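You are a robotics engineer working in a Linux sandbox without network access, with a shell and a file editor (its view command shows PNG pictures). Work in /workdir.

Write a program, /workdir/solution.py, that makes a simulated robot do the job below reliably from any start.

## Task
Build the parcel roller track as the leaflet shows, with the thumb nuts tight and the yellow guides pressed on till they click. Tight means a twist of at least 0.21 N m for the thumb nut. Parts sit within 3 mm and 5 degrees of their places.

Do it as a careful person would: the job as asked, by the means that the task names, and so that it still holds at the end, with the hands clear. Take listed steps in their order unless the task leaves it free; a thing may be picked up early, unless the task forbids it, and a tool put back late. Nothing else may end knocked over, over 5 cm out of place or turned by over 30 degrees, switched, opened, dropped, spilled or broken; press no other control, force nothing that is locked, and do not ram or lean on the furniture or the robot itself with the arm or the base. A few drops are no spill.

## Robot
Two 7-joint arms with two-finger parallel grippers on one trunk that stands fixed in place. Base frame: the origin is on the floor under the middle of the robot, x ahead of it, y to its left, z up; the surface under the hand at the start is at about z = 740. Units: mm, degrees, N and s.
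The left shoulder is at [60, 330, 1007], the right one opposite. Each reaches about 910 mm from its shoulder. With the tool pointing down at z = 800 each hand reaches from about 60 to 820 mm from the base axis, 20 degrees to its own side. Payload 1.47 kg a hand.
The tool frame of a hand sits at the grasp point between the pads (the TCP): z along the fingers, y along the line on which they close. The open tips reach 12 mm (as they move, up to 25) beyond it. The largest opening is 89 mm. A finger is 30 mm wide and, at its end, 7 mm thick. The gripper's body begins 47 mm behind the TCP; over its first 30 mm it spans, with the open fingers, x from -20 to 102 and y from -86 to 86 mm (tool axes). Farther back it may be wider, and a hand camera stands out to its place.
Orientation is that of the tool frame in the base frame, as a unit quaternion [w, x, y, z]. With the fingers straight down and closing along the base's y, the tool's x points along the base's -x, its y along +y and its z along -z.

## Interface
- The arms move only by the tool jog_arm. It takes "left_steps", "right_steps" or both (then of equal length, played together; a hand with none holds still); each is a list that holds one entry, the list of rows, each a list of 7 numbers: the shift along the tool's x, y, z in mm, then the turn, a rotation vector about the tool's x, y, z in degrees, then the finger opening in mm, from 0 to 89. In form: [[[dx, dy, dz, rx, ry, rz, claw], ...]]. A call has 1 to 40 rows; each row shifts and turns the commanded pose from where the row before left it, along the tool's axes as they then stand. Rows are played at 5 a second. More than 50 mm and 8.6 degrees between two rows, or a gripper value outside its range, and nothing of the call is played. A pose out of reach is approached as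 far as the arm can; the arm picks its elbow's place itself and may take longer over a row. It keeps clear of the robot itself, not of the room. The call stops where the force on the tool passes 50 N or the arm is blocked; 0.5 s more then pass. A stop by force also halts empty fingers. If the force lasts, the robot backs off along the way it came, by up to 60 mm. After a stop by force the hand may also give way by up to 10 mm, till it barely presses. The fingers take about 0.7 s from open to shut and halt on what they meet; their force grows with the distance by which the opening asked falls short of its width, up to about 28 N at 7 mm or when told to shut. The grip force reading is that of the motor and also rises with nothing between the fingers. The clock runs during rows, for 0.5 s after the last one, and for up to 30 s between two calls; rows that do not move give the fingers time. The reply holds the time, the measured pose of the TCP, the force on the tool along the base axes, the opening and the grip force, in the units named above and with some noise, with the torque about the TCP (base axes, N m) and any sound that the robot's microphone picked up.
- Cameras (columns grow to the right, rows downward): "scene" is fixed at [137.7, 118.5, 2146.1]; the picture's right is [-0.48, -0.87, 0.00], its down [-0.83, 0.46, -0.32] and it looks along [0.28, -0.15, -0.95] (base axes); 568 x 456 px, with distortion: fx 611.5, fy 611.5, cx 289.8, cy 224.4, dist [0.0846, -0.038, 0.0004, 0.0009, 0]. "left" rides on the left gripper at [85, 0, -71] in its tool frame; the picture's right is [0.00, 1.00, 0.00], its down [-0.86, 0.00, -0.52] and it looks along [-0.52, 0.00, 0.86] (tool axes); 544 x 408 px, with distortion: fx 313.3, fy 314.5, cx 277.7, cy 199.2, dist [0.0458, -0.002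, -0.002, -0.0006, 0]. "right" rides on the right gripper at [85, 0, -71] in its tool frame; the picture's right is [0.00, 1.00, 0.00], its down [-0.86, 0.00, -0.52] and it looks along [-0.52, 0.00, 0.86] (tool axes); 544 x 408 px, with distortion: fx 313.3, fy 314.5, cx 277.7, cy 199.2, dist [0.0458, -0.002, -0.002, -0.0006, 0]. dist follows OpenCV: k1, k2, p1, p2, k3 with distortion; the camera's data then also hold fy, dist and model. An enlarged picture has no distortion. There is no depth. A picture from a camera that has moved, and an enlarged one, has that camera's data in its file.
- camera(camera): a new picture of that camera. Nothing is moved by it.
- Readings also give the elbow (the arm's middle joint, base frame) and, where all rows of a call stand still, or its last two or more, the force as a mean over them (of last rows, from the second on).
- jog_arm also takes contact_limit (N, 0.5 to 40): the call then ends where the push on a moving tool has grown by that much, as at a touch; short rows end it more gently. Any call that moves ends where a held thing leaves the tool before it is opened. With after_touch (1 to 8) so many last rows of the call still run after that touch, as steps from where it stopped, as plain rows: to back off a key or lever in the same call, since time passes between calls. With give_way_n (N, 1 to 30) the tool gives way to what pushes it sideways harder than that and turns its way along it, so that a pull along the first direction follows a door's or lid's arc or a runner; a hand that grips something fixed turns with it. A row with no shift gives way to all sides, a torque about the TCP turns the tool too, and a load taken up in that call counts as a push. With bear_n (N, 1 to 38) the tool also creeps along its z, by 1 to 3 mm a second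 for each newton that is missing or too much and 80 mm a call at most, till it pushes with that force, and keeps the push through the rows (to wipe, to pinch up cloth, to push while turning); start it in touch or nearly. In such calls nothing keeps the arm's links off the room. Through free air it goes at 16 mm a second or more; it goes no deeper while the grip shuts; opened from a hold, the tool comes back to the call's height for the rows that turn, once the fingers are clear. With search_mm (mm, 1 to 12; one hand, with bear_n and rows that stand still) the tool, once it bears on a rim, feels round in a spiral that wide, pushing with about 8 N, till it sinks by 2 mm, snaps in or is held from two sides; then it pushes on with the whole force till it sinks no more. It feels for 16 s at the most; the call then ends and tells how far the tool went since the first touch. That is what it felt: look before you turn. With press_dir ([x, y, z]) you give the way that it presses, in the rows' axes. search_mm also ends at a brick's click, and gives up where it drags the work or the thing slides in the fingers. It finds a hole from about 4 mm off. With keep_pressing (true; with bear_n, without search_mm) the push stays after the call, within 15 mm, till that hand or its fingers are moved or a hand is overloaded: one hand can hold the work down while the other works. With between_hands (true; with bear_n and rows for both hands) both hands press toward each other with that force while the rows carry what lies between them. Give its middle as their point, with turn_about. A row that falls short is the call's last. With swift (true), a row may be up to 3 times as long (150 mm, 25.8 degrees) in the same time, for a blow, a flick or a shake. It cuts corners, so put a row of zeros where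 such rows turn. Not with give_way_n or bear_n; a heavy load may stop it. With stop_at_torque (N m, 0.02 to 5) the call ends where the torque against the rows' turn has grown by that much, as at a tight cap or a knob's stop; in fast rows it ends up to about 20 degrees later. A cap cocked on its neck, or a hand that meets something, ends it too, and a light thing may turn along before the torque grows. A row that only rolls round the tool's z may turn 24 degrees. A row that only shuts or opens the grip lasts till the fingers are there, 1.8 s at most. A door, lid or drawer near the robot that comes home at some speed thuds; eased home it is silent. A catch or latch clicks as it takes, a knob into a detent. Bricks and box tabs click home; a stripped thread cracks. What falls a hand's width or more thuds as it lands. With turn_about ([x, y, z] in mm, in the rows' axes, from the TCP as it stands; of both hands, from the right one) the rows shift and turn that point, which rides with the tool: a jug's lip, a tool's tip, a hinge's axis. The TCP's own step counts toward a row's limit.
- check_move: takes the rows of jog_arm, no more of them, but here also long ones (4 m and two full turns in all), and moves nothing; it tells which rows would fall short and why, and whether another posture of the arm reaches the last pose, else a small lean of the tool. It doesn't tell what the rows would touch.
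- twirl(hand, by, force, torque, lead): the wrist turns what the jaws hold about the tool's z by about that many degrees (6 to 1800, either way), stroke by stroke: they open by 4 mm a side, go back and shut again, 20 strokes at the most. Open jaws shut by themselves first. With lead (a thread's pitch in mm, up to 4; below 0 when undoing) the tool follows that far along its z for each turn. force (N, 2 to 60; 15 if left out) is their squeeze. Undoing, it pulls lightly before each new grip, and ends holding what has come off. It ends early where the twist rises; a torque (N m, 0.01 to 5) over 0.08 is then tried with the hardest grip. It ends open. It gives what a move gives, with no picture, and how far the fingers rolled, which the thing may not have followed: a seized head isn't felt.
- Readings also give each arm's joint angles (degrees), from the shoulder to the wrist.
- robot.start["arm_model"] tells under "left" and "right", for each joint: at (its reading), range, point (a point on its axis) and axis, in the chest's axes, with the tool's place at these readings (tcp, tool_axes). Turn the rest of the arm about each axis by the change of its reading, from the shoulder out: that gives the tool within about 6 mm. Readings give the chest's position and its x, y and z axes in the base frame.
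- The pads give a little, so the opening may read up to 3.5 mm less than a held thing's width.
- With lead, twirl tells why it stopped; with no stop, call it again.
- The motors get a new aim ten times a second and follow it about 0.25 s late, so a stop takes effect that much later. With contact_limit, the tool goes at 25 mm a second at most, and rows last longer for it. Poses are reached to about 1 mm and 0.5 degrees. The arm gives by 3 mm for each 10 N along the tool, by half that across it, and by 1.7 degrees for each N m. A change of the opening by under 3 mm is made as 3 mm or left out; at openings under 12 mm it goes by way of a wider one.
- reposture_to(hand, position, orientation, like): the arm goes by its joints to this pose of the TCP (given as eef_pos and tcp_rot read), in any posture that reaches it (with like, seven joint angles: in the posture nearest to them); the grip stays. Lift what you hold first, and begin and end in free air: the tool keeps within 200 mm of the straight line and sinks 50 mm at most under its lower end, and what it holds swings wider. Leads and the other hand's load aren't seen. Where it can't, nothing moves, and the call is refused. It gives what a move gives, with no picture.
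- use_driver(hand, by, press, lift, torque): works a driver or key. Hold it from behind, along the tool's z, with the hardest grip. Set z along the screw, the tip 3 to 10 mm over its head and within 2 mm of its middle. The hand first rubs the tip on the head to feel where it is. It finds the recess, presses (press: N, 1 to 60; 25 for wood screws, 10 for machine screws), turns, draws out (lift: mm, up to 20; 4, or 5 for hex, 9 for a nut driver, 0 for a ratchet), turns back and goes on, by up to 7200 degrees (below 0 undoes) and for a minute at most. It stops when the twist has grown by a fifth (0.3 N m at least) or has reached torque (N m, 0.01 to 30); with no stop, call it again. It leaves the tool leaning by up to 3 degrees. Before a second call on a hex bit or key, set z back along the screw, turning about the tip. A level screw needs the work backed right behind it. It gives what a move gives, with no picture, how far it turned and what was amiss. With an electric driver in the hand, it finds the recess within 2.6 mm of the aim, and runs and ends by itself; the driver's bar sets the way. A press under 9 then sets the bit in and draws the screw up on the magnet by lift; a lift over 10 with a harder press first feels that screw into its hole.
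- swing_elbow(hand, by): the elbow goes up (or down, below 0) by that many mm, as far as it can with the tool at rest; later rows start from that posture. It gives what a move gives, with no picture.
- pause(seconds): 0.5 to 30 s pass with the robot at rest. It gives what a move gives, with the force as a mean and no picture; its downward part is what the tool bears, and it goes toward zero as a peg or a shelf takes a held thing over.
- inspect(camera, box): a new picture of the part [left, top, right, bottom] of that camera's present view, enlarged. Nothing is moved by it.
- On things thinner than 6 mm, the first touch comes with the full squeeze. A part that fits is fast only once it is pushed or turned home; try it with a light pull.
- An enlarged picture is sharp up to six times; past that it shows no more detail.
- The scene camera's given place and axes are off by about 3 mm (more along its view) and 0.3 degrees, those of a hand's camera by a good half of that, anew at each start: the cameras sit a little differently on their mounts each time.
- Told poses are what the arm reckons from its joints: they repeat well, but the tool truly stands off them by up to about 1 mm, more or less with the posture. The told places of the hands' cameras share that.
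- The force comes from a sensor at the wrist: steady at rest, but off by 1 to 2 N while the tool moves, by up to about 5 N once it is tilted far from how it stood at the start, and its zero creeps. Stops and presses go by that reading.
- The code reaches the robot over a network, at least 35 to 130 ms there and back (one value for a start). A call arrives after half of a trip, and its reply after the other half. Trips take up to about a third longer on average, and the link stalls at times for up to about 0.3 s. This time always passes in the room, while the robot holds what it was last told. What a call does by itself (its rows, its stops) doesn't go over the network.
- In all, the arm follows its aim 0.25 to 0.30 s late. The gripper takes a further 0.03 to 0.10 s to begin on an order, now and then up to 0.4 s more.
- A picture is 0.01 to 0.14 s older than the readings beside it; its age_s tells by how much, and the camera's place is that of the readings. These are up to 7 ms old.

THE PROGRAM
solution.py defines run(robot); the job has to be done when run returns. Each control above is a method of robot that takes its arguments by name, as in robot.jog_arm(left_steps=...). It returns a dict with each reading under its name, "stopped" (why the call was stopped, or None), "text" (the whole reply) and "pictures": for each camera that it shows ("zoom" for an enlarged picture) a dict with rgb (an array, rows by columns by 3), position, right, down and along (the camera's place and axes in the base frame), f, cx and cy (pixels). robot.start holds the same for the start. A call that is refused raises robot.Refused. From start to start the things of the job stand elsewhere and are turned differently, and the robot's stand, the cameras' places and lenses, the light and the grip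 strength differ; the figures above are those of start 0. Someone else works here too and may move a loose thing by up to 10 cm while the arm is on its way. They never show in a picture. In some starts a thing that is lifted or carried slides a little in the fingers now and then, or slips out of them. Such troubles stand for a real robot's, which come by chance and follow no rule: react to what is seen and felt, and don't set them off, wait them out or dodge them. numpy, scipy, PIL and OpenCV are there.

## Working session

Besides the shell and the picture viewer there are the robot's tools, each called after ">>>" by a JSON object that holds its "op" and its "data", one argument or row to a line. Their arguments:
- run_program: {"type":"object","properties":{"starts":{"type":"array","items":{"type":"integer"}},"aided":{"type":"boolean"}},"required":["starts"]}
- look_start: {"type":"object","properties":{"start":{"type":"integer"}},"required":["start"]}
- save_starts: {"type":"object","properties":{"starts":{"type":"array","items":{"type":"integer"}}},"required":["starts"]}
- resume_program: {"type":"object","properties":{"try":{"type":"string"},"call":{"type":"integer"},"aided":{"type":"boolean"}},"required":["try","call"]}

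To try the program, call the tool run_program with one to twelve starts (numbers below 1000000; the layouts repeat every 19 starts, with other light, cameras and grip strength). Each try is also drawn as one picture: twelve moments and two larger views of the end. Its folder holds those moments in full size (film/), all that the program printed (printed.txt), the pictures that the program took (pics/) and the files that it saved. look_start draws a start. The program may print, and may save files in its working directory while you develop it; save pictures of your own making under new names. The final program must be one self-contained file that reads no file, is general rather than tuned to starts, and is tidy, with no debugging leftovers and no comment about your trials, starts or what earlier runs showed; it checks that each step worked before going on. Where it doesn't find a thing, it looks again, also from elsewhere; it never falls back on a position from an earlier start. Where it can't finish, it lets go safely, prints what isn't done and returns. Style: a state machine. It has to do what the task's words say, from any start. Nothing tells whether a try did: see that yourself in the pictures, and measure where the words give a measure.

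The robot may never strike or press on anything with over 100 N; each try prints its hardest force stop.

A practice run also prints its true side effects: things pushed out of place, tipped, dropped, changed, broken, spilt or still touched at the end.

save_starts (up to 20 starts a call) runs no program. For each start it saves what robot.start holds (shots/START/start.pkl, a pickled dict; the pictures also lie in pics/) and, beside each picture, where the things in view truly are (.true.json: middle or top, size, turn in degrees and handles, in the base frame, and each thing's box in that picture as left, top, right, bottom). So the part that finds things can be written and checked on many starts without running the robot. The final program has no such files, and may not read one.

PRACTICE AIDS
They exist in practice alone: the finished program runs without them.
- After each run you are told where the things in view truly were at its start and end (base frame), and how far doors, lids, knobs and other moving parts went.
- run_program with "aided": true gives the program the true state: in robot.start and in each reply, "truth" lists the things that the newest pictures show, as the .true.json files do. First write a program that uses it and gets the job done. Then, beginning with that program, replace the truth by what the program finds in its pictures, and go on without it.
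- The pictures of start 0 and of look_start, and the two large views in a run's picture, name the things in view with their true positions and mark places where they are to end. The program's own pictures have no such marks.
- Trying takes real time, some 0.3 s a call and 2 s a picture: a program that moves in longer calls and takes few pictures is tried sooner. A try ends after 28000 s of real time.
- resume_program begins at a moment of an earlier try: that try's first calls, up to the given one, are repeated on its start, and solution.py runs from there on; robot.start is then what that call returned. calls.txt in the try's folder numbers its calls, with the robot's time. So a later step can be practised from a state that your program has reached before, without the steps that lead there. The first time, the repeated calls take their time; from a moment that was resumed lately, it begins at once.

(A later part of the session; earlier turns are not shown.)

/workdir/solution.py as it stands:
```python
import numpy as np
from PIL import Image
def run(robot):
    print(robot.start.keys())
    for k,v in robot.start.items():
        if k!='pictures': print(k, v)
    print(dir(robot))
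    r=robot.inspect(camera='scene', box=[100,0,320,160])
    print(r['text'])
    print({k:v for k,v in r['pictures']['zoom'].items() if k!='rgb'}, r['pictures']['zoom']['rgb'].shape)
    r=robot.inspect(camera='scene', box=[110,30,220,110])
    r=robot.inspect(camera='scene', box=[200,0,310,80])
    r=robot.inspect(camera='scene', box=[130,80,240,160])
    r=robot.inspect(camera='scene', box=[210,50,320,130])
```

View /workdir/view/m0.png

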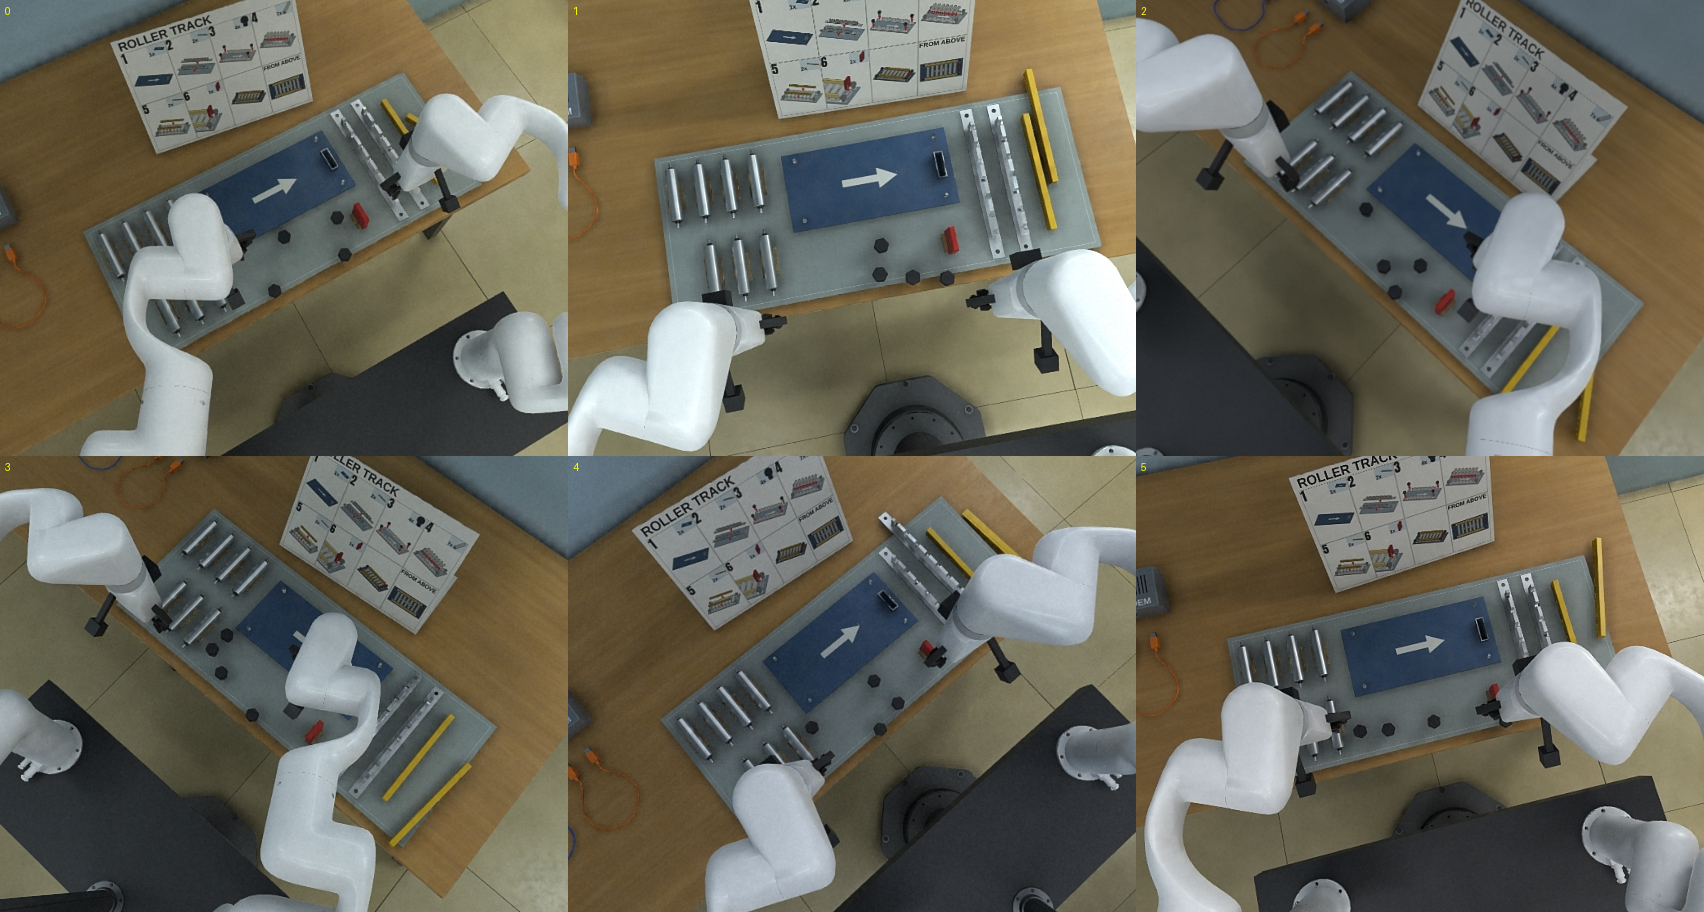

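View /workdir/view/m1.png

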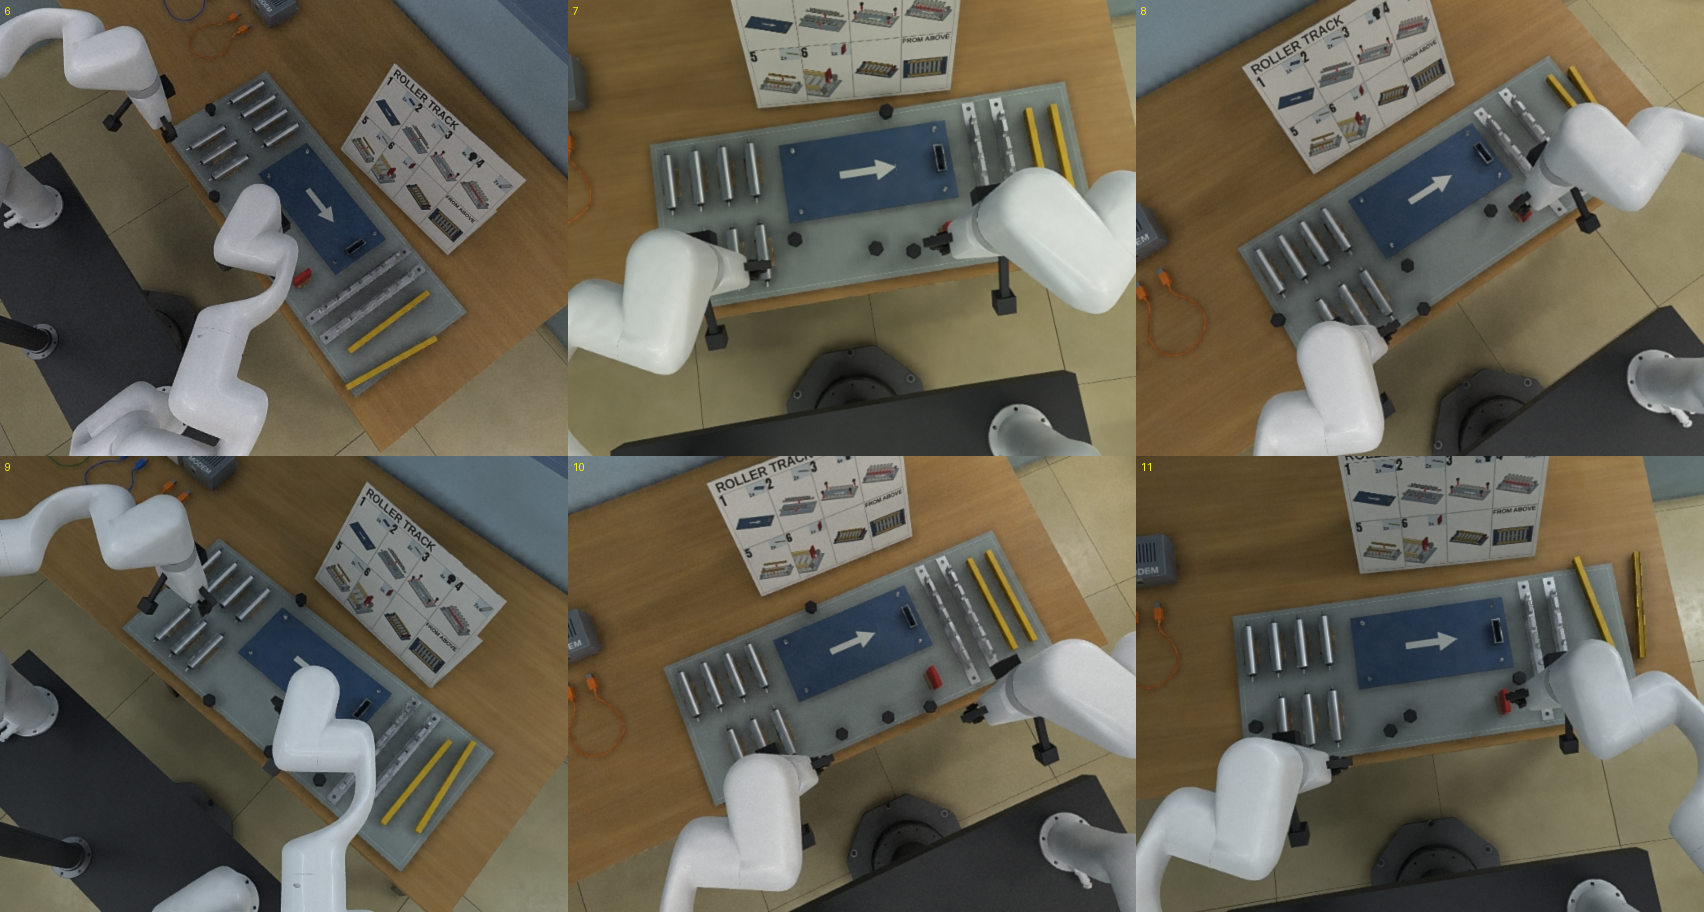

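View /workdir/view/m2.png

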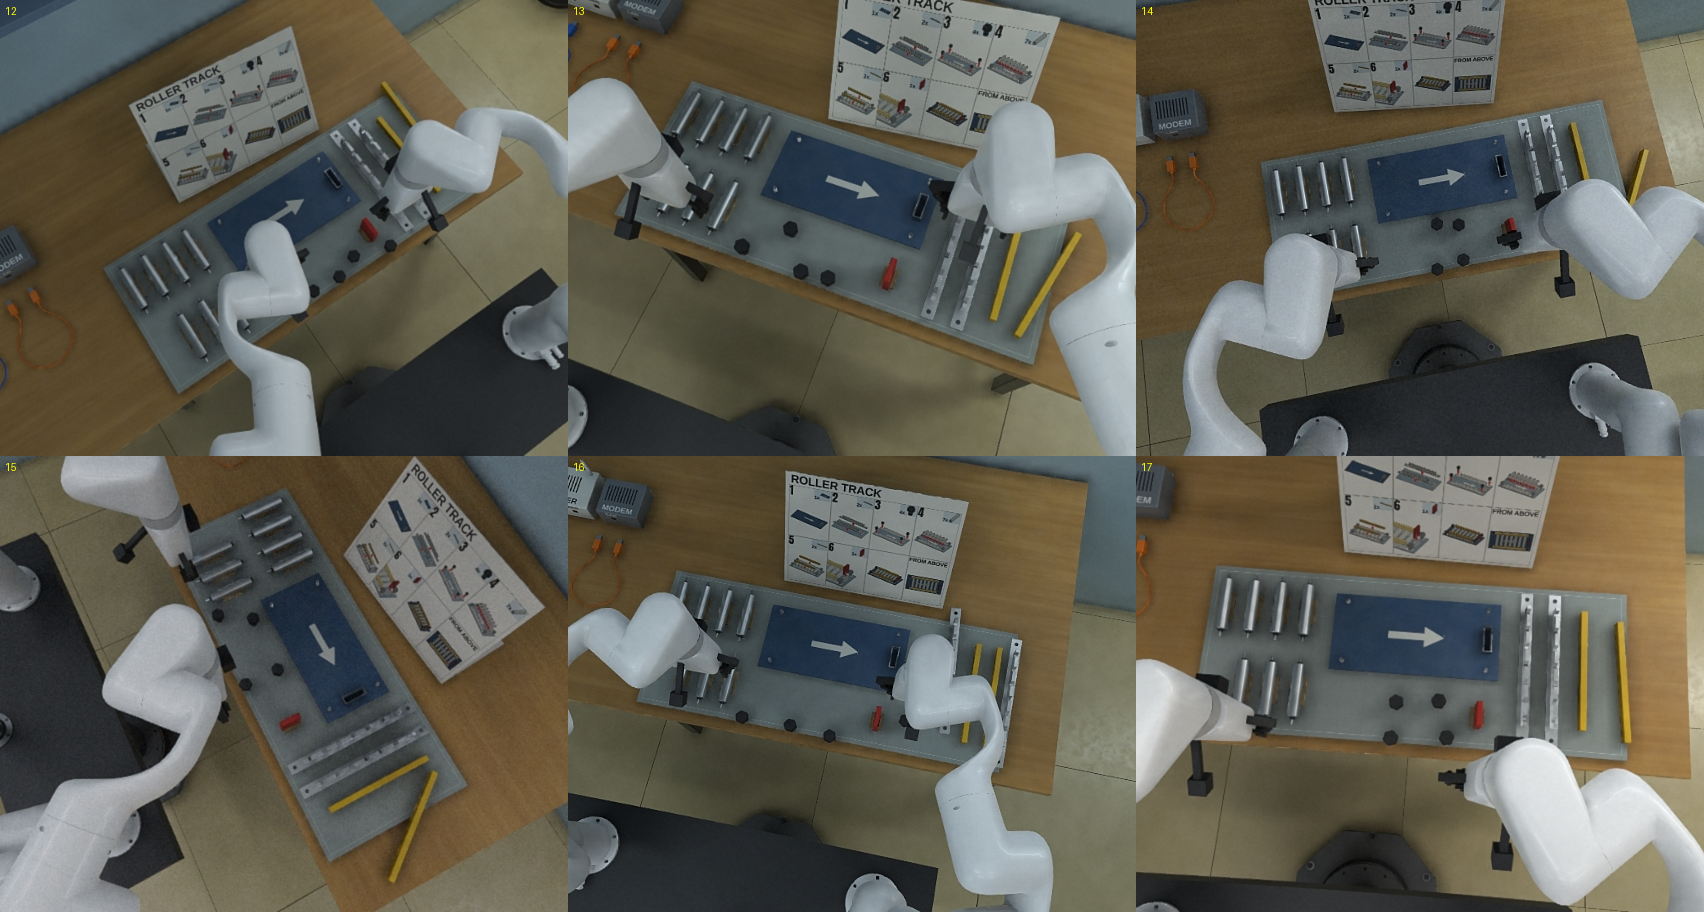

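```bash
cd /workdir; cat > tr.py <<'EOF'
import json
for s in range(19):
    seen={}
    for c in ['scene','left','right']:
        for t in json.load(open(f'shots/{s}/pics/000_{c}.true.json'))['things']:
            seen[(t['name'],tuple(t['centre']))]=t
    print('--',s)
    by={}
    for (n,c),t in seen.items(): by.setdefault(n,[]).append(f"({c[0]:.0f},{c[1]:.0f},{c[2]:.0f}|{t['yaw']:.0f}"+(f" t{t['tilt']}" if t['tilt'] and n!='steel roller' else '')+")")
    for n in by:
        if n=='steel roller': print('  ',n,len(by[n]),by[n][0],by[n][-1])
        else: print('  ',n,' '.join(by[n]))
EOF
python3 tr.py; pip list 2>/dev/null
```

```text
-- 0
   notched rail (585,-355,766|0) (585,-415,766|0)
   steel roller 7 (673,120,761|-90) (673,294,761|-90)
   end stop (470,-260,780|-90)
   side guide (585,-475,759|0) (532,-561,759|-154)
   thumb nut (513,-78,767|110) (407,-180,767|92) (411,3,767|-49) (494,-211,767|-84)
-- 1
   notched rail (685,-205,766|0) (685,-265,766|0)
   steel roller 7 (773,270,761|-90) (773,444,761|-90)
   end stop (570,-110,780|-90)
   side guide (685,-325,759|0) (782,-353,759|180)
   thumb nut (586,34,767|4) (496,-87,758|-170) (528,48,767|173) (510,-17,767|-161)
-- 2
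   notched rail (635,-305,766|0) (635,-365,766|0)
   steel roller 7 (723,170,761|-90) (723,344,761|-90)
   end stop (520,-210,780|-90)
   side guide (570,-414,759|-178) (613,-518,759|28)
   thumb nut (559,65,767|-136) (464,-117,767|-64) (489,-60,767|-152) (544,-117,767|-117)
-- 3
   notched rail (585,-205,766|0) (585,-265,766|0)
   steel roller 7 (673,270,761|-90) (673,444,761|-90)
   end stop (470,-110,780|-90)
   side guide (585,-325,759|0) (518,-408,759|-6)
   thumb nut (467,207,767|167) (517,205,767|-172) (408,26,767|-130) (437,150,767|64)
-- 4
   notched rail (585,-305,766|0) (659,-372,766|2)
   steel roller 7 (673,170,761|-90) (673,344,761|-90)
   end stop (470,-210,780|-90)
   side guide (585,-425,759|0) (566,-543,747|3 t90)
   thumb nut (513,119,767|65) (407,1,767|70) (426,-71,767|-87) (503,-63,767|-88)
-- 5
   notched rail (535,-255,766|0) (535,-315,766|0)
   steel roller 7 (623,220,761|-90) (623,394,761|-90)
   end stop (420,-160,780|-90)
   side guide (535,-375,759|0) (622,-476,758|-15 t11)
   thumb nut (416,163,767|153) (404,99,767|61) (360,-168,767|136) (397,-7,767|143)
-- 6
   notched rail (635,-355,766|0) (635,-415,766|0)
   steel roller 7 (723,120,761|-90) (723,294,761|-90)
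   end stop (520,-260,780|-90)
   side guide (635,-475,759|0) (576,-556,759|172)
   thumb nut (601,301,767|-44) (471,-209,767|-174) (461,65,767|22) (527,-113,767|-109)
-- 7
   notched rail (585,-355,766|0) (585,-415,766|0)
   steel roller 7 (673,120,761|-90) (673,294,761|-90)
   end stop (470,-260,780|-90)
   side guide (585,-475,759|0) (585,-527,759|0)
   thumb nut (511,51,767|-32) (467,-109,767|-141) (450,-184,767|83) (751,-177,767|-174)
-- 8
   notched rail (626,-388,766|-178) (635,-465,766|0)
   steel roller 7 (723,70,761|-90) (723,244,761|-90)
   end stop (520,-310,780|-90)
   side guide (624,-619,759|173) (635,-577,759|0)
   thumb nut (614,277,767|-141) (457,2,767|145) (557,-21,767|117) (557,-251,767|-39)
-- 9
   notched rail (535,-355,766|0) (535,-415,766|0)
   steel roller 7 (623,120,761|-90) (623,294,761|-90)
   end stop (420,-260,780|-90)
   side guide (535,-475,759|0) (571,-531,759|6)
   thumb nut (357,17,767|73) (710,31,767|6) (386,-307,767|36) (360,-178,767|-70)
-- 10
   notched rail (635,-305,766|0) (635,-365,766|0)
   steel roller 7 (723,170,761|-90) (723,344,761|-90)
   end stop (520,-210,780|-90)
   side guide (635,-425,759|0) (635,-477,759|0)
   thumb nut (803,-9,767|69) (486,45,767|1) (478,-71,767|66) (461,-173,767|-22)
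-- 11
   notched rail (635,-305,766|0) (635,-365,766|0)
   steel roller 7 (723,170,761|-90) (723,344,761|-90)
   end stop (520,-210,780|-90)
   side guide (709,-456,759|-170) (705,-560,750|171 t180)
   thumb nut (546,341,767|36) (520,2,767|90) (494,50,767|-17) (569,-252,767|-100)
-- 12
   notched rail (585,-255,766|0) (585,-315,766|0)
   steel roller 7 (673,220,761|-90) (673,394,761|-90)
   end stop (470,-160,780|-90)
   side guide (585,-375,759|0) (664,-441,759|-3)
   thumb nut (421,41,767|-2) (437,-90,767|37) (415,-31,767|30) (408,-180,767|154)
-- 13
   notched rail (635,-255,766|0) (635,-315,766|0)
   steel roller 7 (723,220,761|-90) (723,394,761|-90)
   end stop (520,-160,780|-90)
   side guide (635,-375,759|0) (617,-458,759|165)
   thumb nut (465,7,767|117) (542,62,767|62) (471,-48,767|49) (473,139,767|99)
-- 14
   notched rail (585,-305,766|0) (585,-365,766|0)
   steel roller 7 (673,170,761|-90) (673,344,761|-90)
   end stop (470,-210,780|-90)
   side guide (585,-425,759|0) (499,-527,759|150 t7)
   thumb nut (419,-81,767|133) (506,-87,767|-96) (408,-14,767|-45) (518,-34,767|16)
-- 15
   notched rail (635,-405,766|0) (635,-465,766|0)
   steel roller 7 (723,70,761|-90) (723,244,761|-90)
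   end stop (520,-310,780|-90)
   side guide (635,-525,759|0) (657,-635,758|-143 t5)
   thumb nut (468,-180,767|-173) (559,-36,767|115) (553,-182,767|-9) (486,13,767|-135)
-- 16
   notched rail (583,-566,766|179) (638,-416,766|-176)
   steel roller 7 (673,120,761|-90) (673,294,761|-90)
   end stop (470,-260,780|-90)
   side guide (585,-475,759|0) (585,-527,759|0)
   thumb nut (411,60,767|-132) (480,-328,767|-159) (407,-156,767|-136) (414,-58,767|-61)
-- 17
   notched rail (635,-355,766|0) (635,-415,766|0)
   steel roller 7 (723,120,761|-90) (723,294,761|-90)
   end stop (520,-260,780|-90)
   side guide (635,-475,759|0) (617,-557,759|3)
   thumb nut (544,-178,767|177) (535,-91,767|39) (470,-199,767|71) (461,-86,767|16)
-- 18
   notched rail (635,-305,766|0) (635,-365,766|0)
   steel roller 7 (723,170,761|-90) (723,344,761|-90)
   end stop (520,-210,780|-90)
   side guide (635,-425,759|0) (648,-509,759|170)
   thumb nut (552,-74,767|-133) (478,-252,767|-94) (446,-203,758|70) (500,22,767|-86)
```

```bash
cd /workdir; mkdir -p dev; cat > dev/lib0.py <<'EOF'
import numpy as np, math
from scipy.spatial.transform import Rotation as Rot
def quatR(q): return Rot.from_quat([q[1],q[2],q[3],q[0]]).as_matrix()
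def Rz(a): return Rot.from_euler('z',a,degrees=True).as_matrix()
def Ry(a): return Rot.from_euler('y',a,degrees=True).as_matrix()
def Rx(a): return Rot.from_euler('x',a,degrees=True).as_matrix()
DOWN=np.diag([-1.,1,-1])
def down(yaw=0,pitch=0): return Rz(yaw)@DOWN@Ry(pitch)
class Bot:
    def __init__(s,robot):
        s.r=robot; s.last=robot.start; s.claw={h:robot.start[h+'_width'] for h in ('left','right')}
    def pose(s,h): return np.array(s.last[h+'_eef_pos'],float),quatR(s.last[h+'_tcp_rot'])
    def rows(s,h,p,R,claw,step=45,astep=8):
        p0,R0=s.pose(h)
        rv=Rot.from_matrix(R0.T@R).as_rotvec(degrees=True)
        n=max(1,math.ceil(np.linalg.norm(p-p0)/step),math.ceil(np.linalg.norm(rv)/astep))
        out=[];Rc=R0
        for i in range(n):
            out.append([*map(float,Rc.T@(p-p0)/n),*map(float,rv/n),float(claw)])
            Rc=Rc@Rot.from_rotvec(rv/n,degrees=True).as_matrix()
        return out
    def go(s,h,p,R=None,claw=None,step=45,astep=8,still=0,**kw):
        p=np.array(p,float)
        if R is None: R=s.pose(h)[1]
        if claw is not None: s.claw[h]=claw
        rows=s.rows(h,p,R,s.claw[h],step,astep)+[[0,0,0,0,0,0,float(s.claw[h])]]*still
        for i in range(0,len(rows),40):
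            s.last=s.r.jog_arm(**{h+'_steps':[rows[i:i+40]]},**kw)
            if s.last['stopped']: break
        q,Q=s.pose(h)
        print(h,'go',p.round(1),'err',(q-p).round(1),Rot.from_matrix(R.T@Q).as_rotvec(degrees=True).round(2),'F',s.last[h+'_contact_force'],'w',s.last[h+'_width'],s.last['stopped'],'J',s.last[h+'_joint angles'],'t',s.last['clock'])
        return s.last
EOF
cat > dev/e1.py <<'EOF'
def run(robot):
    b=Bot(robot)
    r=b.go('left',[450,350,1050],down())
    print(r['text']); print(r.keys(), r['pictures'].keys())
    b.go('right',[640,-120,930],down())
    robot.camera(camera='right')
    b.go('right',[640,-250,860],down())
    robot.camera(camera='right')
    b.go('right',[585,-385,880],down())
    robot.camera(camera='right')
    b.go('right',[585,-385,860],down(-90))
    robot.camera(camera='right')
    b.go('right',[480,-420,830],down(-90,-20))
    robot.camera(camera='right')
    b.go('right',[480,-420,900],down(-90,0))
    b.go('right',[480,-220,880],down(0,0))
    robot.camera(camera='right')
    b.go('left',[500,180,850],down())
    robot.camera(camera='left')
    b.go('left',[500,180,850],down(90))
    robot.camera(camera='left')
    b.go('left',[500,180,850],down(0))
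    b.go('left',[500,180,850],down(-90))
    robot.camera(camera='left')
EOF
cat dev/lib0.py dev/e1.py > solution.py
```

```text
(no output)
```

>>> {"op": "run_program", "data": {
  "starts": [0],
  "aided": true
}}

```text
start 0: the program ran to its end; ended at 30 s after 21 calls; force stops 0; side effects: none; picture: runs/003_start0/film.png
truly, at the start (base frame, mm): notched rail middle [585.0, -355.0, 766.0], turned 0.0 degrees; notched rail middle [585.0, -415.0, 766.0], turned 0.0 degrees; steel roller middle [673.0, 120.0, 761.0], turned -90.0 degrees; steel roller middle [497.0, 120.0, 761.0], turned -90.0 degrees; steel roller middle [673.0, 178.0, 761.0], turned -90.0 degrees; steel roller middle [497.0, 178.0, 761.0], turned -90.0 degrees; steel roller middle [673.0, 236.0, 761.0], turned -90.0 degrees; steel roller middle [497.0, 236.0, 761.0], turned -90.0 degrees; steel roller middle [673.0, 294.0, 761.0], turned -90.0 degrees; end stop middle [470.0, -260.0, 780.0], turned -90.0 degrees; side guide middle [585.0, -475.0, 759.0], turned 0.0 degrees; side guide middle [532.0, -561.0, 759.0], turned -154.0 degrees; thumb nut middle [513.0, -78.0, 767.0], turned 110.0 degrees; thumb nut middle [407.0, -180.0, 767.0], turned 92.0 degrees; thumb nut middle [411.0, 3.0, 767.0], turned -49.0 degrees; thumb nut middle [494.0, -211.0, 767.0], turned -84.0 degrees
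truly, at the end (base frame, mm): notched rail middle [585.0, -355.0, 766.0], turned 0.0 degrees; notched rail middle [585.0, -415.0, 766.0], turned 0.0 degrees; steel roller middle [673.0, 120.0, 761.0], turned -90.0 degrees; steel roller middle [497.0, 120.0, 761.0], turned -90.0 degrees; steel roller middle [673.0, 178.0, 761.0], turned -90.0 degrees; steel roller middle [497.0, 178.0, 761.0], turned -90.0 degrees; steel roller middle [673.0, 236.0, 761.0], turned -90.0 degrees; steel roller middle [497.0, 236.0, 761.0], turned -90.0 degrees; steel roller middle [673.0, 294.0, 761.0], turned -90.0 degrees; end stop middle [470.0, -260.0, 780.0], turned -90.0 degrees; side guide middle [585.0, -475.0, 759.0], turned 0.0 degrees; side guide middle [532.0, -561.0, 759.0], turned -154.0 degrees; thumb nut middle [513.0, -78.0, 767.0], turned 110.0 degrees; thumb nut middle [407.0, -180.0, 767.0], turned 92.0 degrees; thumb nut middle [411.0, 3.0, 767.0], turned -49.0 degrees; thumb nut middle [494.0, -211.0, 767.0], turned -84.0 degrees
: [0.06, 0.0, 0.0]
right_width: 88.8
right_finger_force: 0.1
right_joint angles: [67.0, -39.3, -52.2, 128.8, -30.5, 79.4, -151.8]
right_elbow: [35.1, -494.0, 1253.9]
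left joints allow a turn about the tool's z of: [0.0, -360.0]
chest position: [-0.0, -0.1, 1007.1]
chest axes: [[1.0, 0.0, 0.0], [0.0, 1.0, 0.0001], [0.0, -0.0001, 1.0]]
dict_keys(['stopped', 'text', 'clock', 'left_eef_pos', 'left_tcp_rot', 'left_contact_force', 'left_wrist_torque', 'left_width', 'left_finger_force', 'left_joint angles', 'left_elbow', 'right_eef_pos', 'right_tcp_rot', 'right_contact_force', 'right_wrist_torque', 'right_width', 'right_finger_force', 'right_joint angles', 'right_elbow', "left joints allow a turn about the tool's z of", 'chest position', 'chest axes', 'truth', 'pictures']) dict_keys([])
right go [ 640. -120.  930.] err [-0.1 -0.2 -0.6] [0.   0.   0.11] F [-0.2, 0.1, 0.2] w 88.8 None J [162.4, -43.2, -124.2, 79.8, -35.7, 75.5, -140.3] t 4.2
right go [ 640. -250.  860.] err [0.  0.2 0. ] [-0.11 -0.11  0.11] F [0.0, 0.4, -0.1] w 88.8 None J [144.9, -42.1, -124.8, 95.0, -37.8, 63.4, -149.0] t 5.8
right go [ 585. -385.  880.] err [0.7 0.7 0.8] [ 0.23  0.11 -0.23] F [0.1, 0.0, -0.1] w 88.8 None J [120.0, -31.1, -117.7, 109.1, -32.3, 59.7, -163.9] t 8.2
right go [ 585. -385.  860.] err [-0.5 -1.3  0.9] [-0.    0.16 -0.08] F [-0.2, 0.1, 0.1] w 88.8 None J [132.8, -24.5, -134.9, 111.6, -21.4, 52.6, -81.5] t 12.2
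right go [ 480. -420.  830.] err [-0.1  0.3  0. ] [-0.16 -0.2   0.03] F [-0.3, 0.2, 0.0] w 88.8 None J [133.7, -7.0, -138.3, 136.6, -38.0, 42.8, -65.4] t 13.6
right go [ 480. -420.  900.] err [0.6 0.  0.1] [ 0.08 -0.08  0.32] F [-0.3, 0.0, 0.0] w 88.8 None J [124.2, 3.6, -136.6, 131.6, 3.0, 51.1, -104.1] t 15.0
right go [ 480. -220.  880.] err [-1.  -0.1  0.1] [-0.11  0.   -0.46] F [-0.1, 0.0, -0.2] w 88.8 None J [138.9, 0.3, -124.2, 132.5, 0.5, 47.7, -166.2] t 18.1
left go [500. 180. 850.] err [-0.9  0.   0.3] [-0.11  0.11 -0.11] F [-0.2, 0.2, 0.4] w 88.8 None J [35.4, 8.8, -16.8, 127.5, 3.5, 44.3, -163.6] t 20.1
left go [500. 180. 850.] err [ 0.8 -0.1 -0.7] [-0.08  0.08  0.16] F [0.0, 0.1, 0.0] w 88.8 None J [40.1, 9.4, -21.7, 127.2, 5.2, 44.3, -75.2] t 23.3
left go [500. 180. 850.] err [-0.9 -0.8  1.2] [-0.11  0.    0.23] F [0.3, 0.3, 0.4] w 88.8 None J [35.1, 8.6, -16.4, 127.4, 3.4, 44.4, -163.8] t 26.5
left go [500. 180. 850.] err [-1.2  0.5 -0.8] [ -0.41  -0.25 -25.89] F [-0.1, 0.2, 0.0] w 88.8 None J [-50.9, 98.6, 107.7, 121.1, -88.7, 109.3, -175.0] t 30.1
```

```bash
cd /workdir; cat > dev/mm.py <<'EOF'
import sys,glob
from PIL import Image, ImageDraw
# usage: mm.py out cols scale files...
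out=sys.argv[1]; cols=int(sys.argv[2]); sc=float(sys.argv[3]); fs=sys.argv[4:]
ims=[]
for f in fs:
    im=Image.open(f).convert('RGB')
    if sc!=1: im=im.resize((int(im.width*sc),int(im.height*sc)),Image.LANCZOS)
    ImageDraw.Draw(im).text((3,3),f.split('/')[-1][:-4],fill=(255,255,0)); ims.append(im)
W=max(i.width for i in ims);H=max(i.height for i in ims)
M=Image.new('RGB',(W*cols,H*((len(ims)+cols-1)//cols)))
for i,im in enumerate(ims): M.paste(im,((i%cols)*W,(i//cols)*H))
M.save(out)
EOF
ls runs/003_start0/pics/*.png; python3 dev/mm.py view/a.png 3 1 $(ls runs/003_start0/pics/*.png | grep -v 000_); head -c 1500 runs/003_start0/printed.txt
```

```text
runs/003_start0/pics/000_left.png
runs/003_start0/pics/000_right.png
runs/003_start0/pics/000_scene.png
runs/003_start0/pics/003_right.png
runs/003_start0/pics/006_right.png
runs/003_start0/pics/008_right.png
runs/003_start0/pics/011_right.png
runs/003_start0/pics/013_right.png
runs/003_start0/pics/017_right.png
runs/003_start0/pics/019_left.png
runs/003_start0/pics/022_left.png
runs/003_start0/pics/026_left.png
left go [ 450.  350. 1050.] err [ 0.  -1.  -0.6] [0.11 0.11 0.11] F [0.3, 0.3, 0.2] w 88.8 None J [27.4, -19.4, -25.8, 120.8, -8.4, 77.0, -175.2] t 1.9
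clock: 1.9
left_eef_pos: [450.0, 349.0, 1049.4]
left_tcp_rot: [-0.001, 0.001, 1.0, -0.001]
left_contact_force: [0.3, 0.3, 0.2]
left_wrist_torque: [-0.05, 0.05, 0.0]
left_width: 88.8
left_finger_force: 0.0
left_joint angles: [27.4, -19.4, -25.8, 120.8, -8.4, 77.0, -175.2]
left_elbow: [24.0, 374.0, 1299.1]
right_eef_pos: [428.3, -328.2, 1010.2]
right_tcp_rot: [0.0, 0.0, 1.0, 0.001]
right_contact_force: [0.1, -0.4, 0.1]
right_wrist_torque: [0.06, 0.0, 0.0]
right_width: 88.8
right_finger_force: 0.1
right_joint angles: [67.0, -39.3, -52.2, 128.8, -30.5, 79.4, -151.8]
right_elbow: [35.1, -494.0, 1253.9]
left joints allow a turn about the tool's z of: [0.0, -360.0]
chest position: [-0.0, -0.1, 1007.1]
chest axes: [[1.0, 0.0, 0.0], [0.0, 1.0, 0.0001], [0.0, -0.0001, 1.0]]
dict_keys(['stopped', 'text', 'clock', 'left_eef_pos', 'left_tcp_rot', 'left_contact_force', 'left_wrist_torque', 'left_width', 'left_finger_force', 'left_joint angles', 'left_elbow', 'right_eef_pos', 'right_tcp_rot', 'right_contact_force', 'right_wrist_torque', 'right_width', 'right_finger_force', 'right_joint angles', 'right_elbow', "left joints allow a turn about the tool's z of", 'chest position', 'chest axes', 'truth', 'pictures']) dict_keys([])
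right go [ 640. -120.  930.] err [-0.1 -0.2 -0.6] [0.   0.   0.11] F [-0.2, 0.1, 0.2] w 88.8 None J [162.4, -43.2, -12
```

View /workdir/view/a.png

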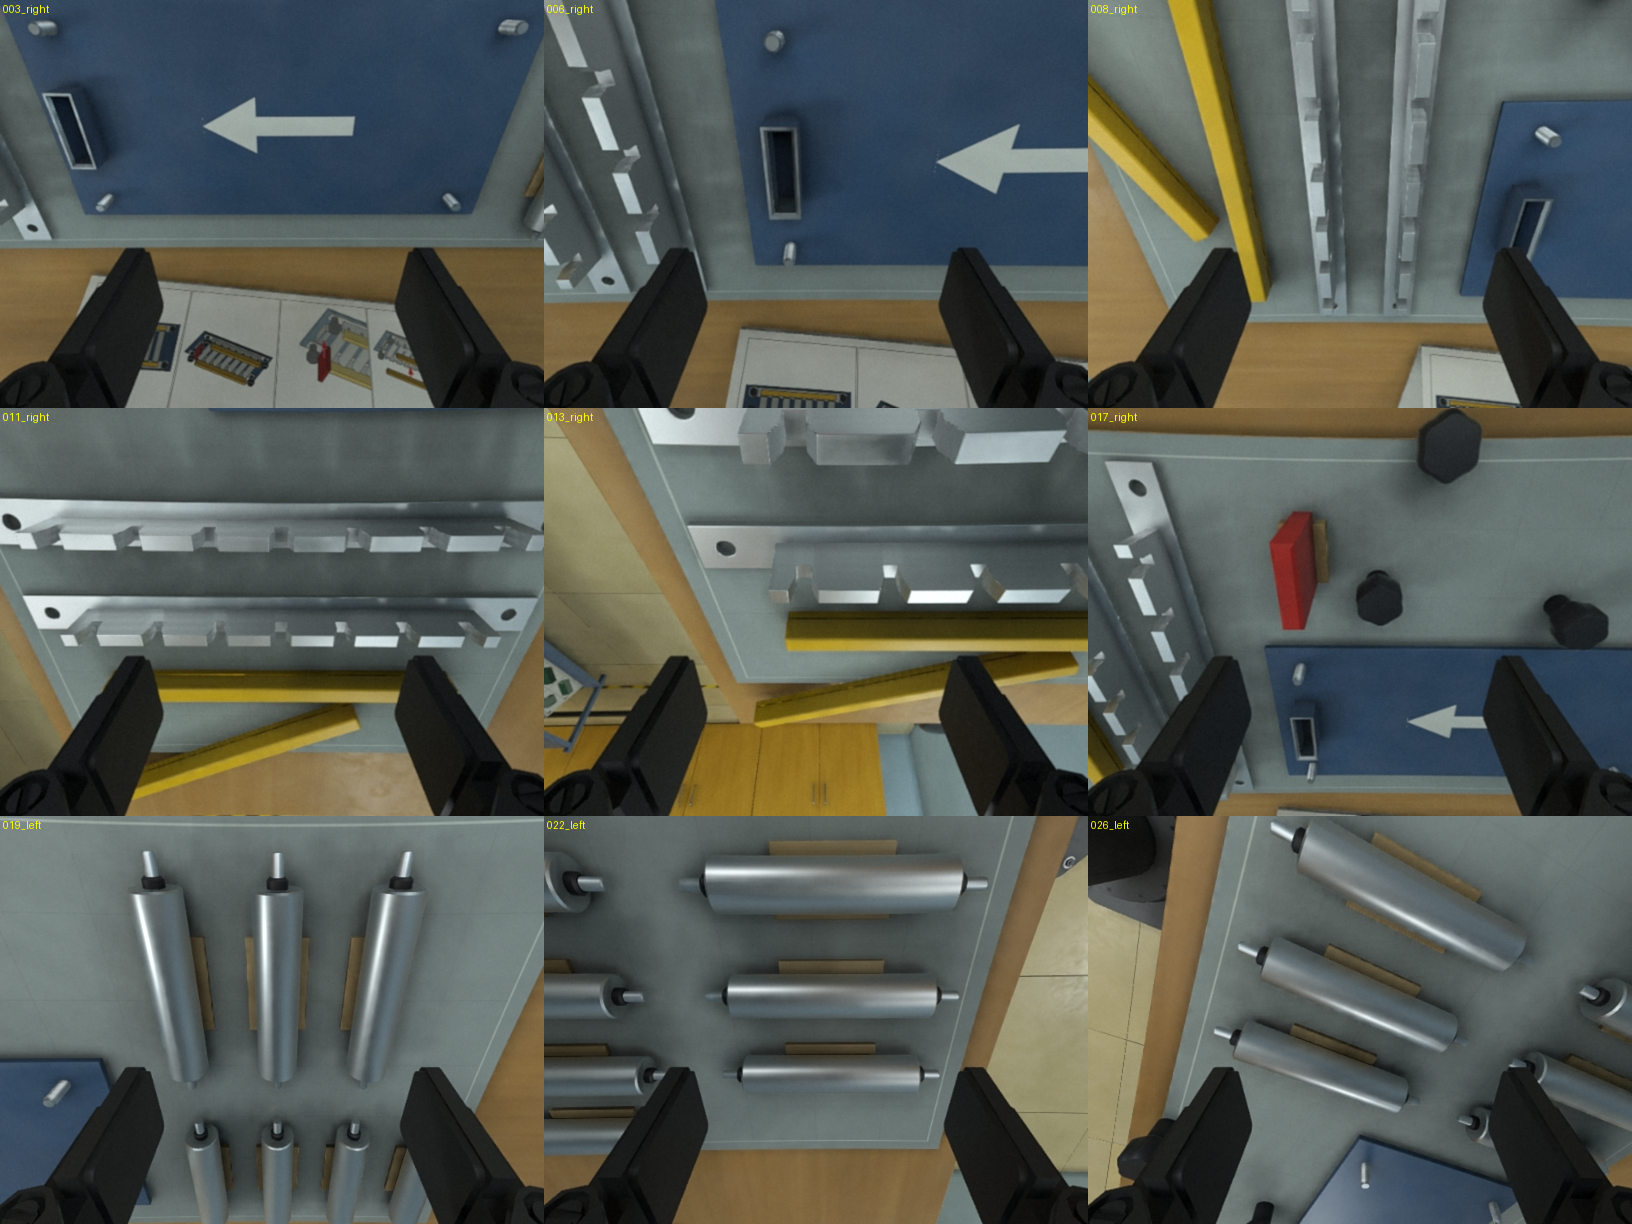

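```bash
cd /workdir; cat > dev/cam.py <<'EOF'
import json, numpy as np, cv2
from PIL import Image
def load(path):
    d=json.load(open(path[:-4]+'.json')); d['rgb']=np.array(Image.open(path).convert('RGB')); return d
def project(c,P):
    P=np.asarray(P,float); d=P-np.asarray(c['position'])
    z=d@np.asarray(c['along']); x=d@np.asarray(c['right'])/z; y=d@np.asarray(c['down'])/z
    if c.get('dist') is not None:
        k1,k2,p1,p2,k3=c['dist']; r2=x*x+y*y; k=1+r2*(k1+r2*(k2+r2*k3))
        x,y=x*k+2*p1*x*y+p2*(r2+2*x*x), y*k+p1*(r2+2*y*y)+2*p2*x*y
    return np.stack([c['cx']+c['f']*x,c['cy']+c.get('fy',c['f'])*y],-1)
def ray(c,uv):
    uv=np.asarray(uv,float)
    x0=(uv[...,0]-c['cx'])/c['f']; y0=(uv[...,1]-c['cy'])/c.get('fy',c['f']); x,y=x0,y0
    if c.get('dist') is not None:
        k1,k2,p1,p2,k3=c['dist']
        for _ in range(8):
            r2=x*x+y*y; k=1+r2*(k1+r2*(k2+r2*k3))
            x,y=(x0-2*p1*x*y-p2*(r2+2*x*x))/k,(y0-p1*(r2+2*y*y)-2*p2*x*y)/k
    return x[...,None]*np.asarray(c['right'])+y[...,None]*np.asarray(c['down'])+np.asarray(c['along'])
def onplane(c,uv,z,axis=2):
    r=ray(c,uv); p=np.asarray(c['position']); t=(z-p[axis])/r[...,axis]
    return p+t[...,None]*r
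def rect(c,o,u,v,w,h,s,grid=10):
    """picture of plane o+a*u+b*v, a in -w/2..w/2 (right), b in -h/2..h/2 (down); s px/mm"""
    a=(np.arange(int(w*s))+.5)/s-w/2; b=(np.arange(int(h*s))+.5)/s-h/2
    P=np.asarray(o,float)+a[None,:,None]*np.asarray(u,float)+b[:,None,None]*np.asarray(v,float)
    uv=project(c,P).astype(np.float32)
    im=cv2.remap(c['rgb'],uv[...,0],uv[...,1],cv2.INTER_CUBIC)
    if grid:
        ov=im.copy()
        for g in np.arange(-(w//2//grid)*grid,w/2,grid):
            x=int((g+w/2)*s); cv2.line(ov,(x,0),(x,im.shape[0]),(255,0,255) if g==0 else (0,255,0),1); cv2.putText(im,str(int(g)),(x+1,10),0,.35,(255,255,0))
        for g in np.arange(-(h//2//grid)*grid,h/2,grid):
            y=int((g+h/2)*s); cv2.line(ov,(0,y),(im.shape[1],y),(255,0,255) if g==0 else (0,255,0),1); cv2.putText(im,str(int(g)),(0,y-1),0,.35,(255,255,0))
        im=cv2.addWeighted(im,.75,ov,.25,0)
    return im
def tri(cs,uvs):
    A=np.zeros((3,3));b=np.zeros(3)
    for c,uv in zip(cs,uvs):
        r=ray(c,np.array(uv,float)); r/=np.linalg.norm(r); M=np.eye(3)-np.outer(r,r); A+=M; b+=M@np.asarray(c['position'])
    return np.linalg.solve(A,b)
def save(im,p): Image.fromarray(im).save(p)
EOF
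cat >> dev/lib0.py <<'EOF'
CAMP=np.array([85,0,-71.]); CAMR=np.array([[0,1,0],[-0.8557,0,-0.5175],[-0.5175,0,0.8557]])
def zoom(b,h,P,half):
    p,R=b.pose(h); d=CAMR@(R.T@(np.array(P)-p)-CAMP)
    u=277.7+313.3*d[0]/d[2]; v=199.2+314.5*d[1]/d[2]; w=313.3*half/d[2]
    box=[max(0,u-w),max(0,v-w*.75),min(544,u+w),min(408,v+w*.75)]
    return b.r.inspect(camera=h,box=[int(x) for x in box])
def viewpose(P,R,dist,tx=40):
    # TCP pose at which P stands at tool x=tx, z=dist
    return np.array(P,float)-R@np.array([tx,0,dist])
EOF
cat > dev/e2.py <<'EOF'
def run(robot):
    b=Bot(robot)
    T=robot.start['truth']
    g=[t for t in T if t['name']=='side guide']
    print(g)
    t=min(g,key=lambda t:t['centre'][1]); c=np.array(t['centre']); a=math.radians(t['yaw']); u=np.array([math.cos(a),math.sin(a),0])
    if u[0]<0: u=-u
    yaw=math.degrees(math.atan2(u[1],u[0]))
    b.go('right',[550,-450,950],down())
    R=down(yaw); b.go('right',viewpose(c-u*120,R,80,0),R); robot.camera(camera='right'); zoom(b,'right',c-u*120,30)
    R=down(yaw-90); b.go('right',viewpose(c-u*100,R,100,50),R); robot.camera(camera='right'); zoom(b,'right',c-u*100,40);zoom(b,'right',c-u*40,40)
    b.go('right',viewpose(c,R,150,50),R); robot.camera(camera='right');zoom(b,'right',c,40);zoom(b,'right',c+u*70,60);
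    b.go('right',viewpose(c,R,70,-40),R); robot.camera(camera='right');zoom(b,'right',c,40)
EOF
cat dev/lib0.py dev/e2.py > solution.py
```

```text
(no output)
```

>>> {"op": "run_program", "data": {
  "starts": [11,4],
  "aided": true
}}

```text
start 11: the program ran to its end; ended at 10 s after 15 calls; force stops 0; side effects: none; picture: runs/004_start11/film.png
truly, at the start (base frame, mm): notched rail middle [635.0, -305.0, 766.0], turned 0.0 degrees; notched rail middle [635.0, -365.0, 766.0], turned 0.0 degrees; steel roller middle [723.0, 170.0, 761.0], turned -90.0 degrees; steel roller middle [547.0, 170.0, 761.0], turned -90.0 degrees; steel roller middle [723.0, 228.0, 761.0], turned -90.0 degrees; steel roller middle [547.0, 228.0, 761.0], turned -90.0 degrees; steel roller middle [723.0, 286.0, 761.0], turned -90.0 degrees; steel roller middle [547.0, 286.0, 761.0], turned -90.0 degrees; steel roller middle [723.0, 344.0, 761.0], turned -90.0 degrees; end stop middle [520.0, -210.0, 780.0], turned -90.0 degrees; side guide middle [709.0, -456.0, 759.0], turned -170.0 degrees; side guide middle [705.0, -560.0, 750.0], turned 171.0 degrees; thumb nut middle [546.0, 341.0, 767.0], turned 36.0 degrees; thumb nut middle [520.0, 2.0, 767.0], turned 90.0 degrees; thumb nut middle [494.0, 50.0, 767.0], turned -17.0 degrees; thumb nut middle [569.0, -252.0, 767.0], turned -100.0 degrees
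truly, at the end (base frame, mm): notched rail middle [635.0, -305.0, 766.0], turned 0.0 degrees; notched rail middle [635.0, -365.0, 766.0], turned 0.0 degrees; steel roller middle [723.0, 170.0, 761.0], turned -90.0 degrees; steel roller middle [547.0, 170.0, 761.0], turned -90.0 degrees; steel roller middle [723.0, 228.0, 761.0], turned -90.0 degrees; steel roller middle [547.0, 228.0, 761.0], turned -90.0 degrees; steel roller middle [723.0, 286.0, 761.0], turned -90.0 degrees; steel roller middle [547.0, 286.0, 761.0], turned -90.0 degrees; steel roller middle [723.0, 344.0, 761.0], turned -90.0 degrees; end stop middle [520.0, -210.0, 780.0], turned -90.0 degrees; side guide middle [709.0, -456.0, 759.0], turned -170.0 degrees; side guide middle [705.0, -560.0, 750.0], turned 171.0 degrees; thumb nut middle [546.0, 341.0, 767.0], turned 36.0 degrees; thumb nut middle [520.0, 2.0, 767.0], turned 90.0 degrees; thumb nut middle [494.0, 50.0, 767.0], turned -17.0 degrees; thumb nut middle [569.0, -252.0, 767.0], turned -100.0 degrees
[{'name': 'side guide', 'centre': [709.0, -456.0, 759.0], 'size': [256.0, 14.0, 21.0], 'yaw': -170.0, 'tilt': 0, 'foot_top_z': [749.0, 770.0]}, {'name': 'side guide', 'centre': [705.0, -560.0, 750.0], 'size': [256.0, 14.0, 21.0], 'yaw': 171.0, 'tilt': 180, 'foot_top_z': [740.0, 761.0]}]
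right go [ 550. -450.  950.] err [ 0.1  0.8 -0.3] [-0.23  0.11 -0.11] F [0.2, 0.7, 0.4] w 88.7 None J [95.8, -35.1, -95.2, 108.5, -36.8, 72.0, -167.6] t 1.6
right go [ 586.5 -541.2  830. ] err [-1.  -1.   0.3] [ 0.34 -0.03  0.06] F [-0.3, -0.2, -0.2] w 88.7 None J [107.4, -48.9, -115.7, 100.4, -49.5, 64.0, -162.7] t 3.2
right go [ 598.4 -593.7  850. ] err [ 1.1 -0.5  0.2] [0.   0.   0.24] F [0.1, 0.3, 0.2] w 88.7 None J [116.4, -43.0, -130.7, 91.2, -35.5, 62.6, -85.9] t 6.3
right go [ 697.2 -609.4  900. ] err [-0.9 -0.6  0.8] [-0.16  0.01 -0.08] F [-0.1, 0.0, 0.3] w 88.7 None J [138.9, -60.3, -135.9, 45.4, -37.4, 84.3, -92.2] t 8.5
right go [ 711.3 -520.5  820. ] err [-0.9  0.6 -0.6] [ 0.    0.   -0.08] F [-0.3, 0.1, -0.1] w 88.7 None J [139.9, -59.2, -136.6, 63.9, -38.8, 70.4, -80.3] t 10.1

start 4: the program ran to its end; ended at 11 s after 15 calls; force stops 0; side effects: none; picture: runs/004_start4/film.png
truly, at the start (base frame, mm): notched rail middle [585.0, -305.0, 766.0], turned 0.0 degrees; notched rail middle [659.0, -372.0, 766.0], turned 2.0 degrees; steel roller middle [673.0, 170.0, 761.0], turned -90.0 degrees; steel roller middle [497.0, 170.0, 761.0], turned -90.0 degrees; steel roller middle [673.0, 228.0, 761.0], turned -90.0 degrees; steel roller middle [497.0, 228.0, 761.0], turned -90.0 degrees; steel roller middle [673.0, 286.0, 761.0], turned -90.0 degrees; steel roller middle [497.0, 286.0, 761.0], turned -90.0 degrees; steel roller middle [673.0, 344.0, 761.0], turned -90.0 degrees; end stop middle [470.0, -210.0, 780.0], turned -90.0 degrees; side guide middle [585.0, -425.0, 759.0], turned 0.0 degrees; side guide middle [566.0, -543.0, 747.0], turned 3.0 degrees; thumb nut middle [513.0, 119.0, 767.0], turned 65.0 degrees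; thumb nut middle [407.0, 1.0, 767.0], turned 70.0 degrees; thumb nut middle [426.0, -71.0, 767.0], turned -87.0 degrees; thumb nut middle [503.0, -63.0, 767.0], turned -88.0 degrees
truly, at the end (base frame, mm): notched rail middle [585.0, -305.0, 766.0], turned 0.0 degrees; notched rail middle [659.0, -372.0, 766.0], turned 2.0 degrees; steel roller middle [673.0, 170.0, 761.0], turned -90.0 degrees; steel roller middle [497.0, 170.0, 761.0], turned -90.0 degrees; steel roller middle [673.0, 228.0, 761.0], turned -90.0 degrees; steel roller middle [497.0, 228.0, 761.0], turned -90.0 degrees; steel roller middle [673.0, 286.0, 761.0], turned -90.0 degrees; steel roller middle [497.0, 286.0, 761.0], turned -90.0 degrees; steel roller middle [673.0, 344.0, 761.0], turned -90.0 degrees; end stop middle [470.0, -210.0, 780.0], turned -90.0 degrees; side guide middle [585.0, -425.0, 759.0], turned 0.0 degrees; side guide middle [566.0, -543.0, 747.0], turned 3.0 degrees; thumb nut middle [513.0, 119.0, 767.0], turned 65.0 degrees; thumb nut middle [407.0, 1.0, 767.0], turned 70.0 degrees; thumb nut middle [426.0, -71.0, 767.0], turned -87.0 degrees; thumb nut middle [503.0, -63.0, 767.0], turned -88.0 degrees
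[{'name': 'side guide', 'centre': [585.0, -425.0, 759.0], 'size': [256.0, 14.0, 21.0], 'yaw': 0.0, 'tilt': 0, 'foot_top_z': [749.0, 770.0]}, {'name': 'side guide', 'centre': [566.0, -543.0, 747.0], 'size': [256.0, 14.0, 21.0], 'yaw': 3.0, 'tilt': 90, 'foot_top_z': [740.0, 754.0]}]
right go [ 550. -450.  950.] err [-0.4  0.5 -0.4] [-0.11  0.11 -0.11] F [0.8, 0.7, 0.2] w 88.7 None J [95.6, -35.3, -95.0, 108.7, -37.1, 72.1, -167.5] t 2.2
right go [ 446.2 -549.3  827. ] err [-0.1 -0.4  0.3] [0.   0.   0.25] F [-0.1, 0.0, 0.2] w 88.7 None J [72.9, -44.5, -97.1, 128.9, -54.2, 59.0, -174.2] t 3.8
right go [ 468.8 -598.2  847. ] err [ 0.1 -0.2 -0.1] [ 0.08 -0.08 -0.16] F [0.1, 0.3, 0.3] w 88.7 None J [83.4, -31.8, -111.2, 120.0, -37.6, 54.0, -99.9] t 7.0
right go [ 568.6 -592.9  897. ] err [-0.3 -1.  -0.2] [0.   0.   0.25] F [0.4, -0.5, -0.1] w 88.7 None J [104.3, -39.7, -117.8, 96.1, -37.7, 67.8, -96.7] t 8.3
right go [ 563.9 -503.1  817. ] err [ 0.4 -0.   1. ] [-0.08 -0.08  0.08] F [0.1, -0.2, -0.1] w 88.7 None J [109.0, -40.1, -120.5, 110.3, -42.7, 54.9, -83.7] t 10.5
```

```bash
cd /workdir; python3 dev/mm.py view/a.png 3 1 $(ls runs/004_start11/pics/*.png | grep -v 000_|head -9); python3 dev/mm.py view/b.png 3 1 $(ls runs/004_start4/pics/*.png | grep -v 000_|head -9)
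```

```text
(no output)
```

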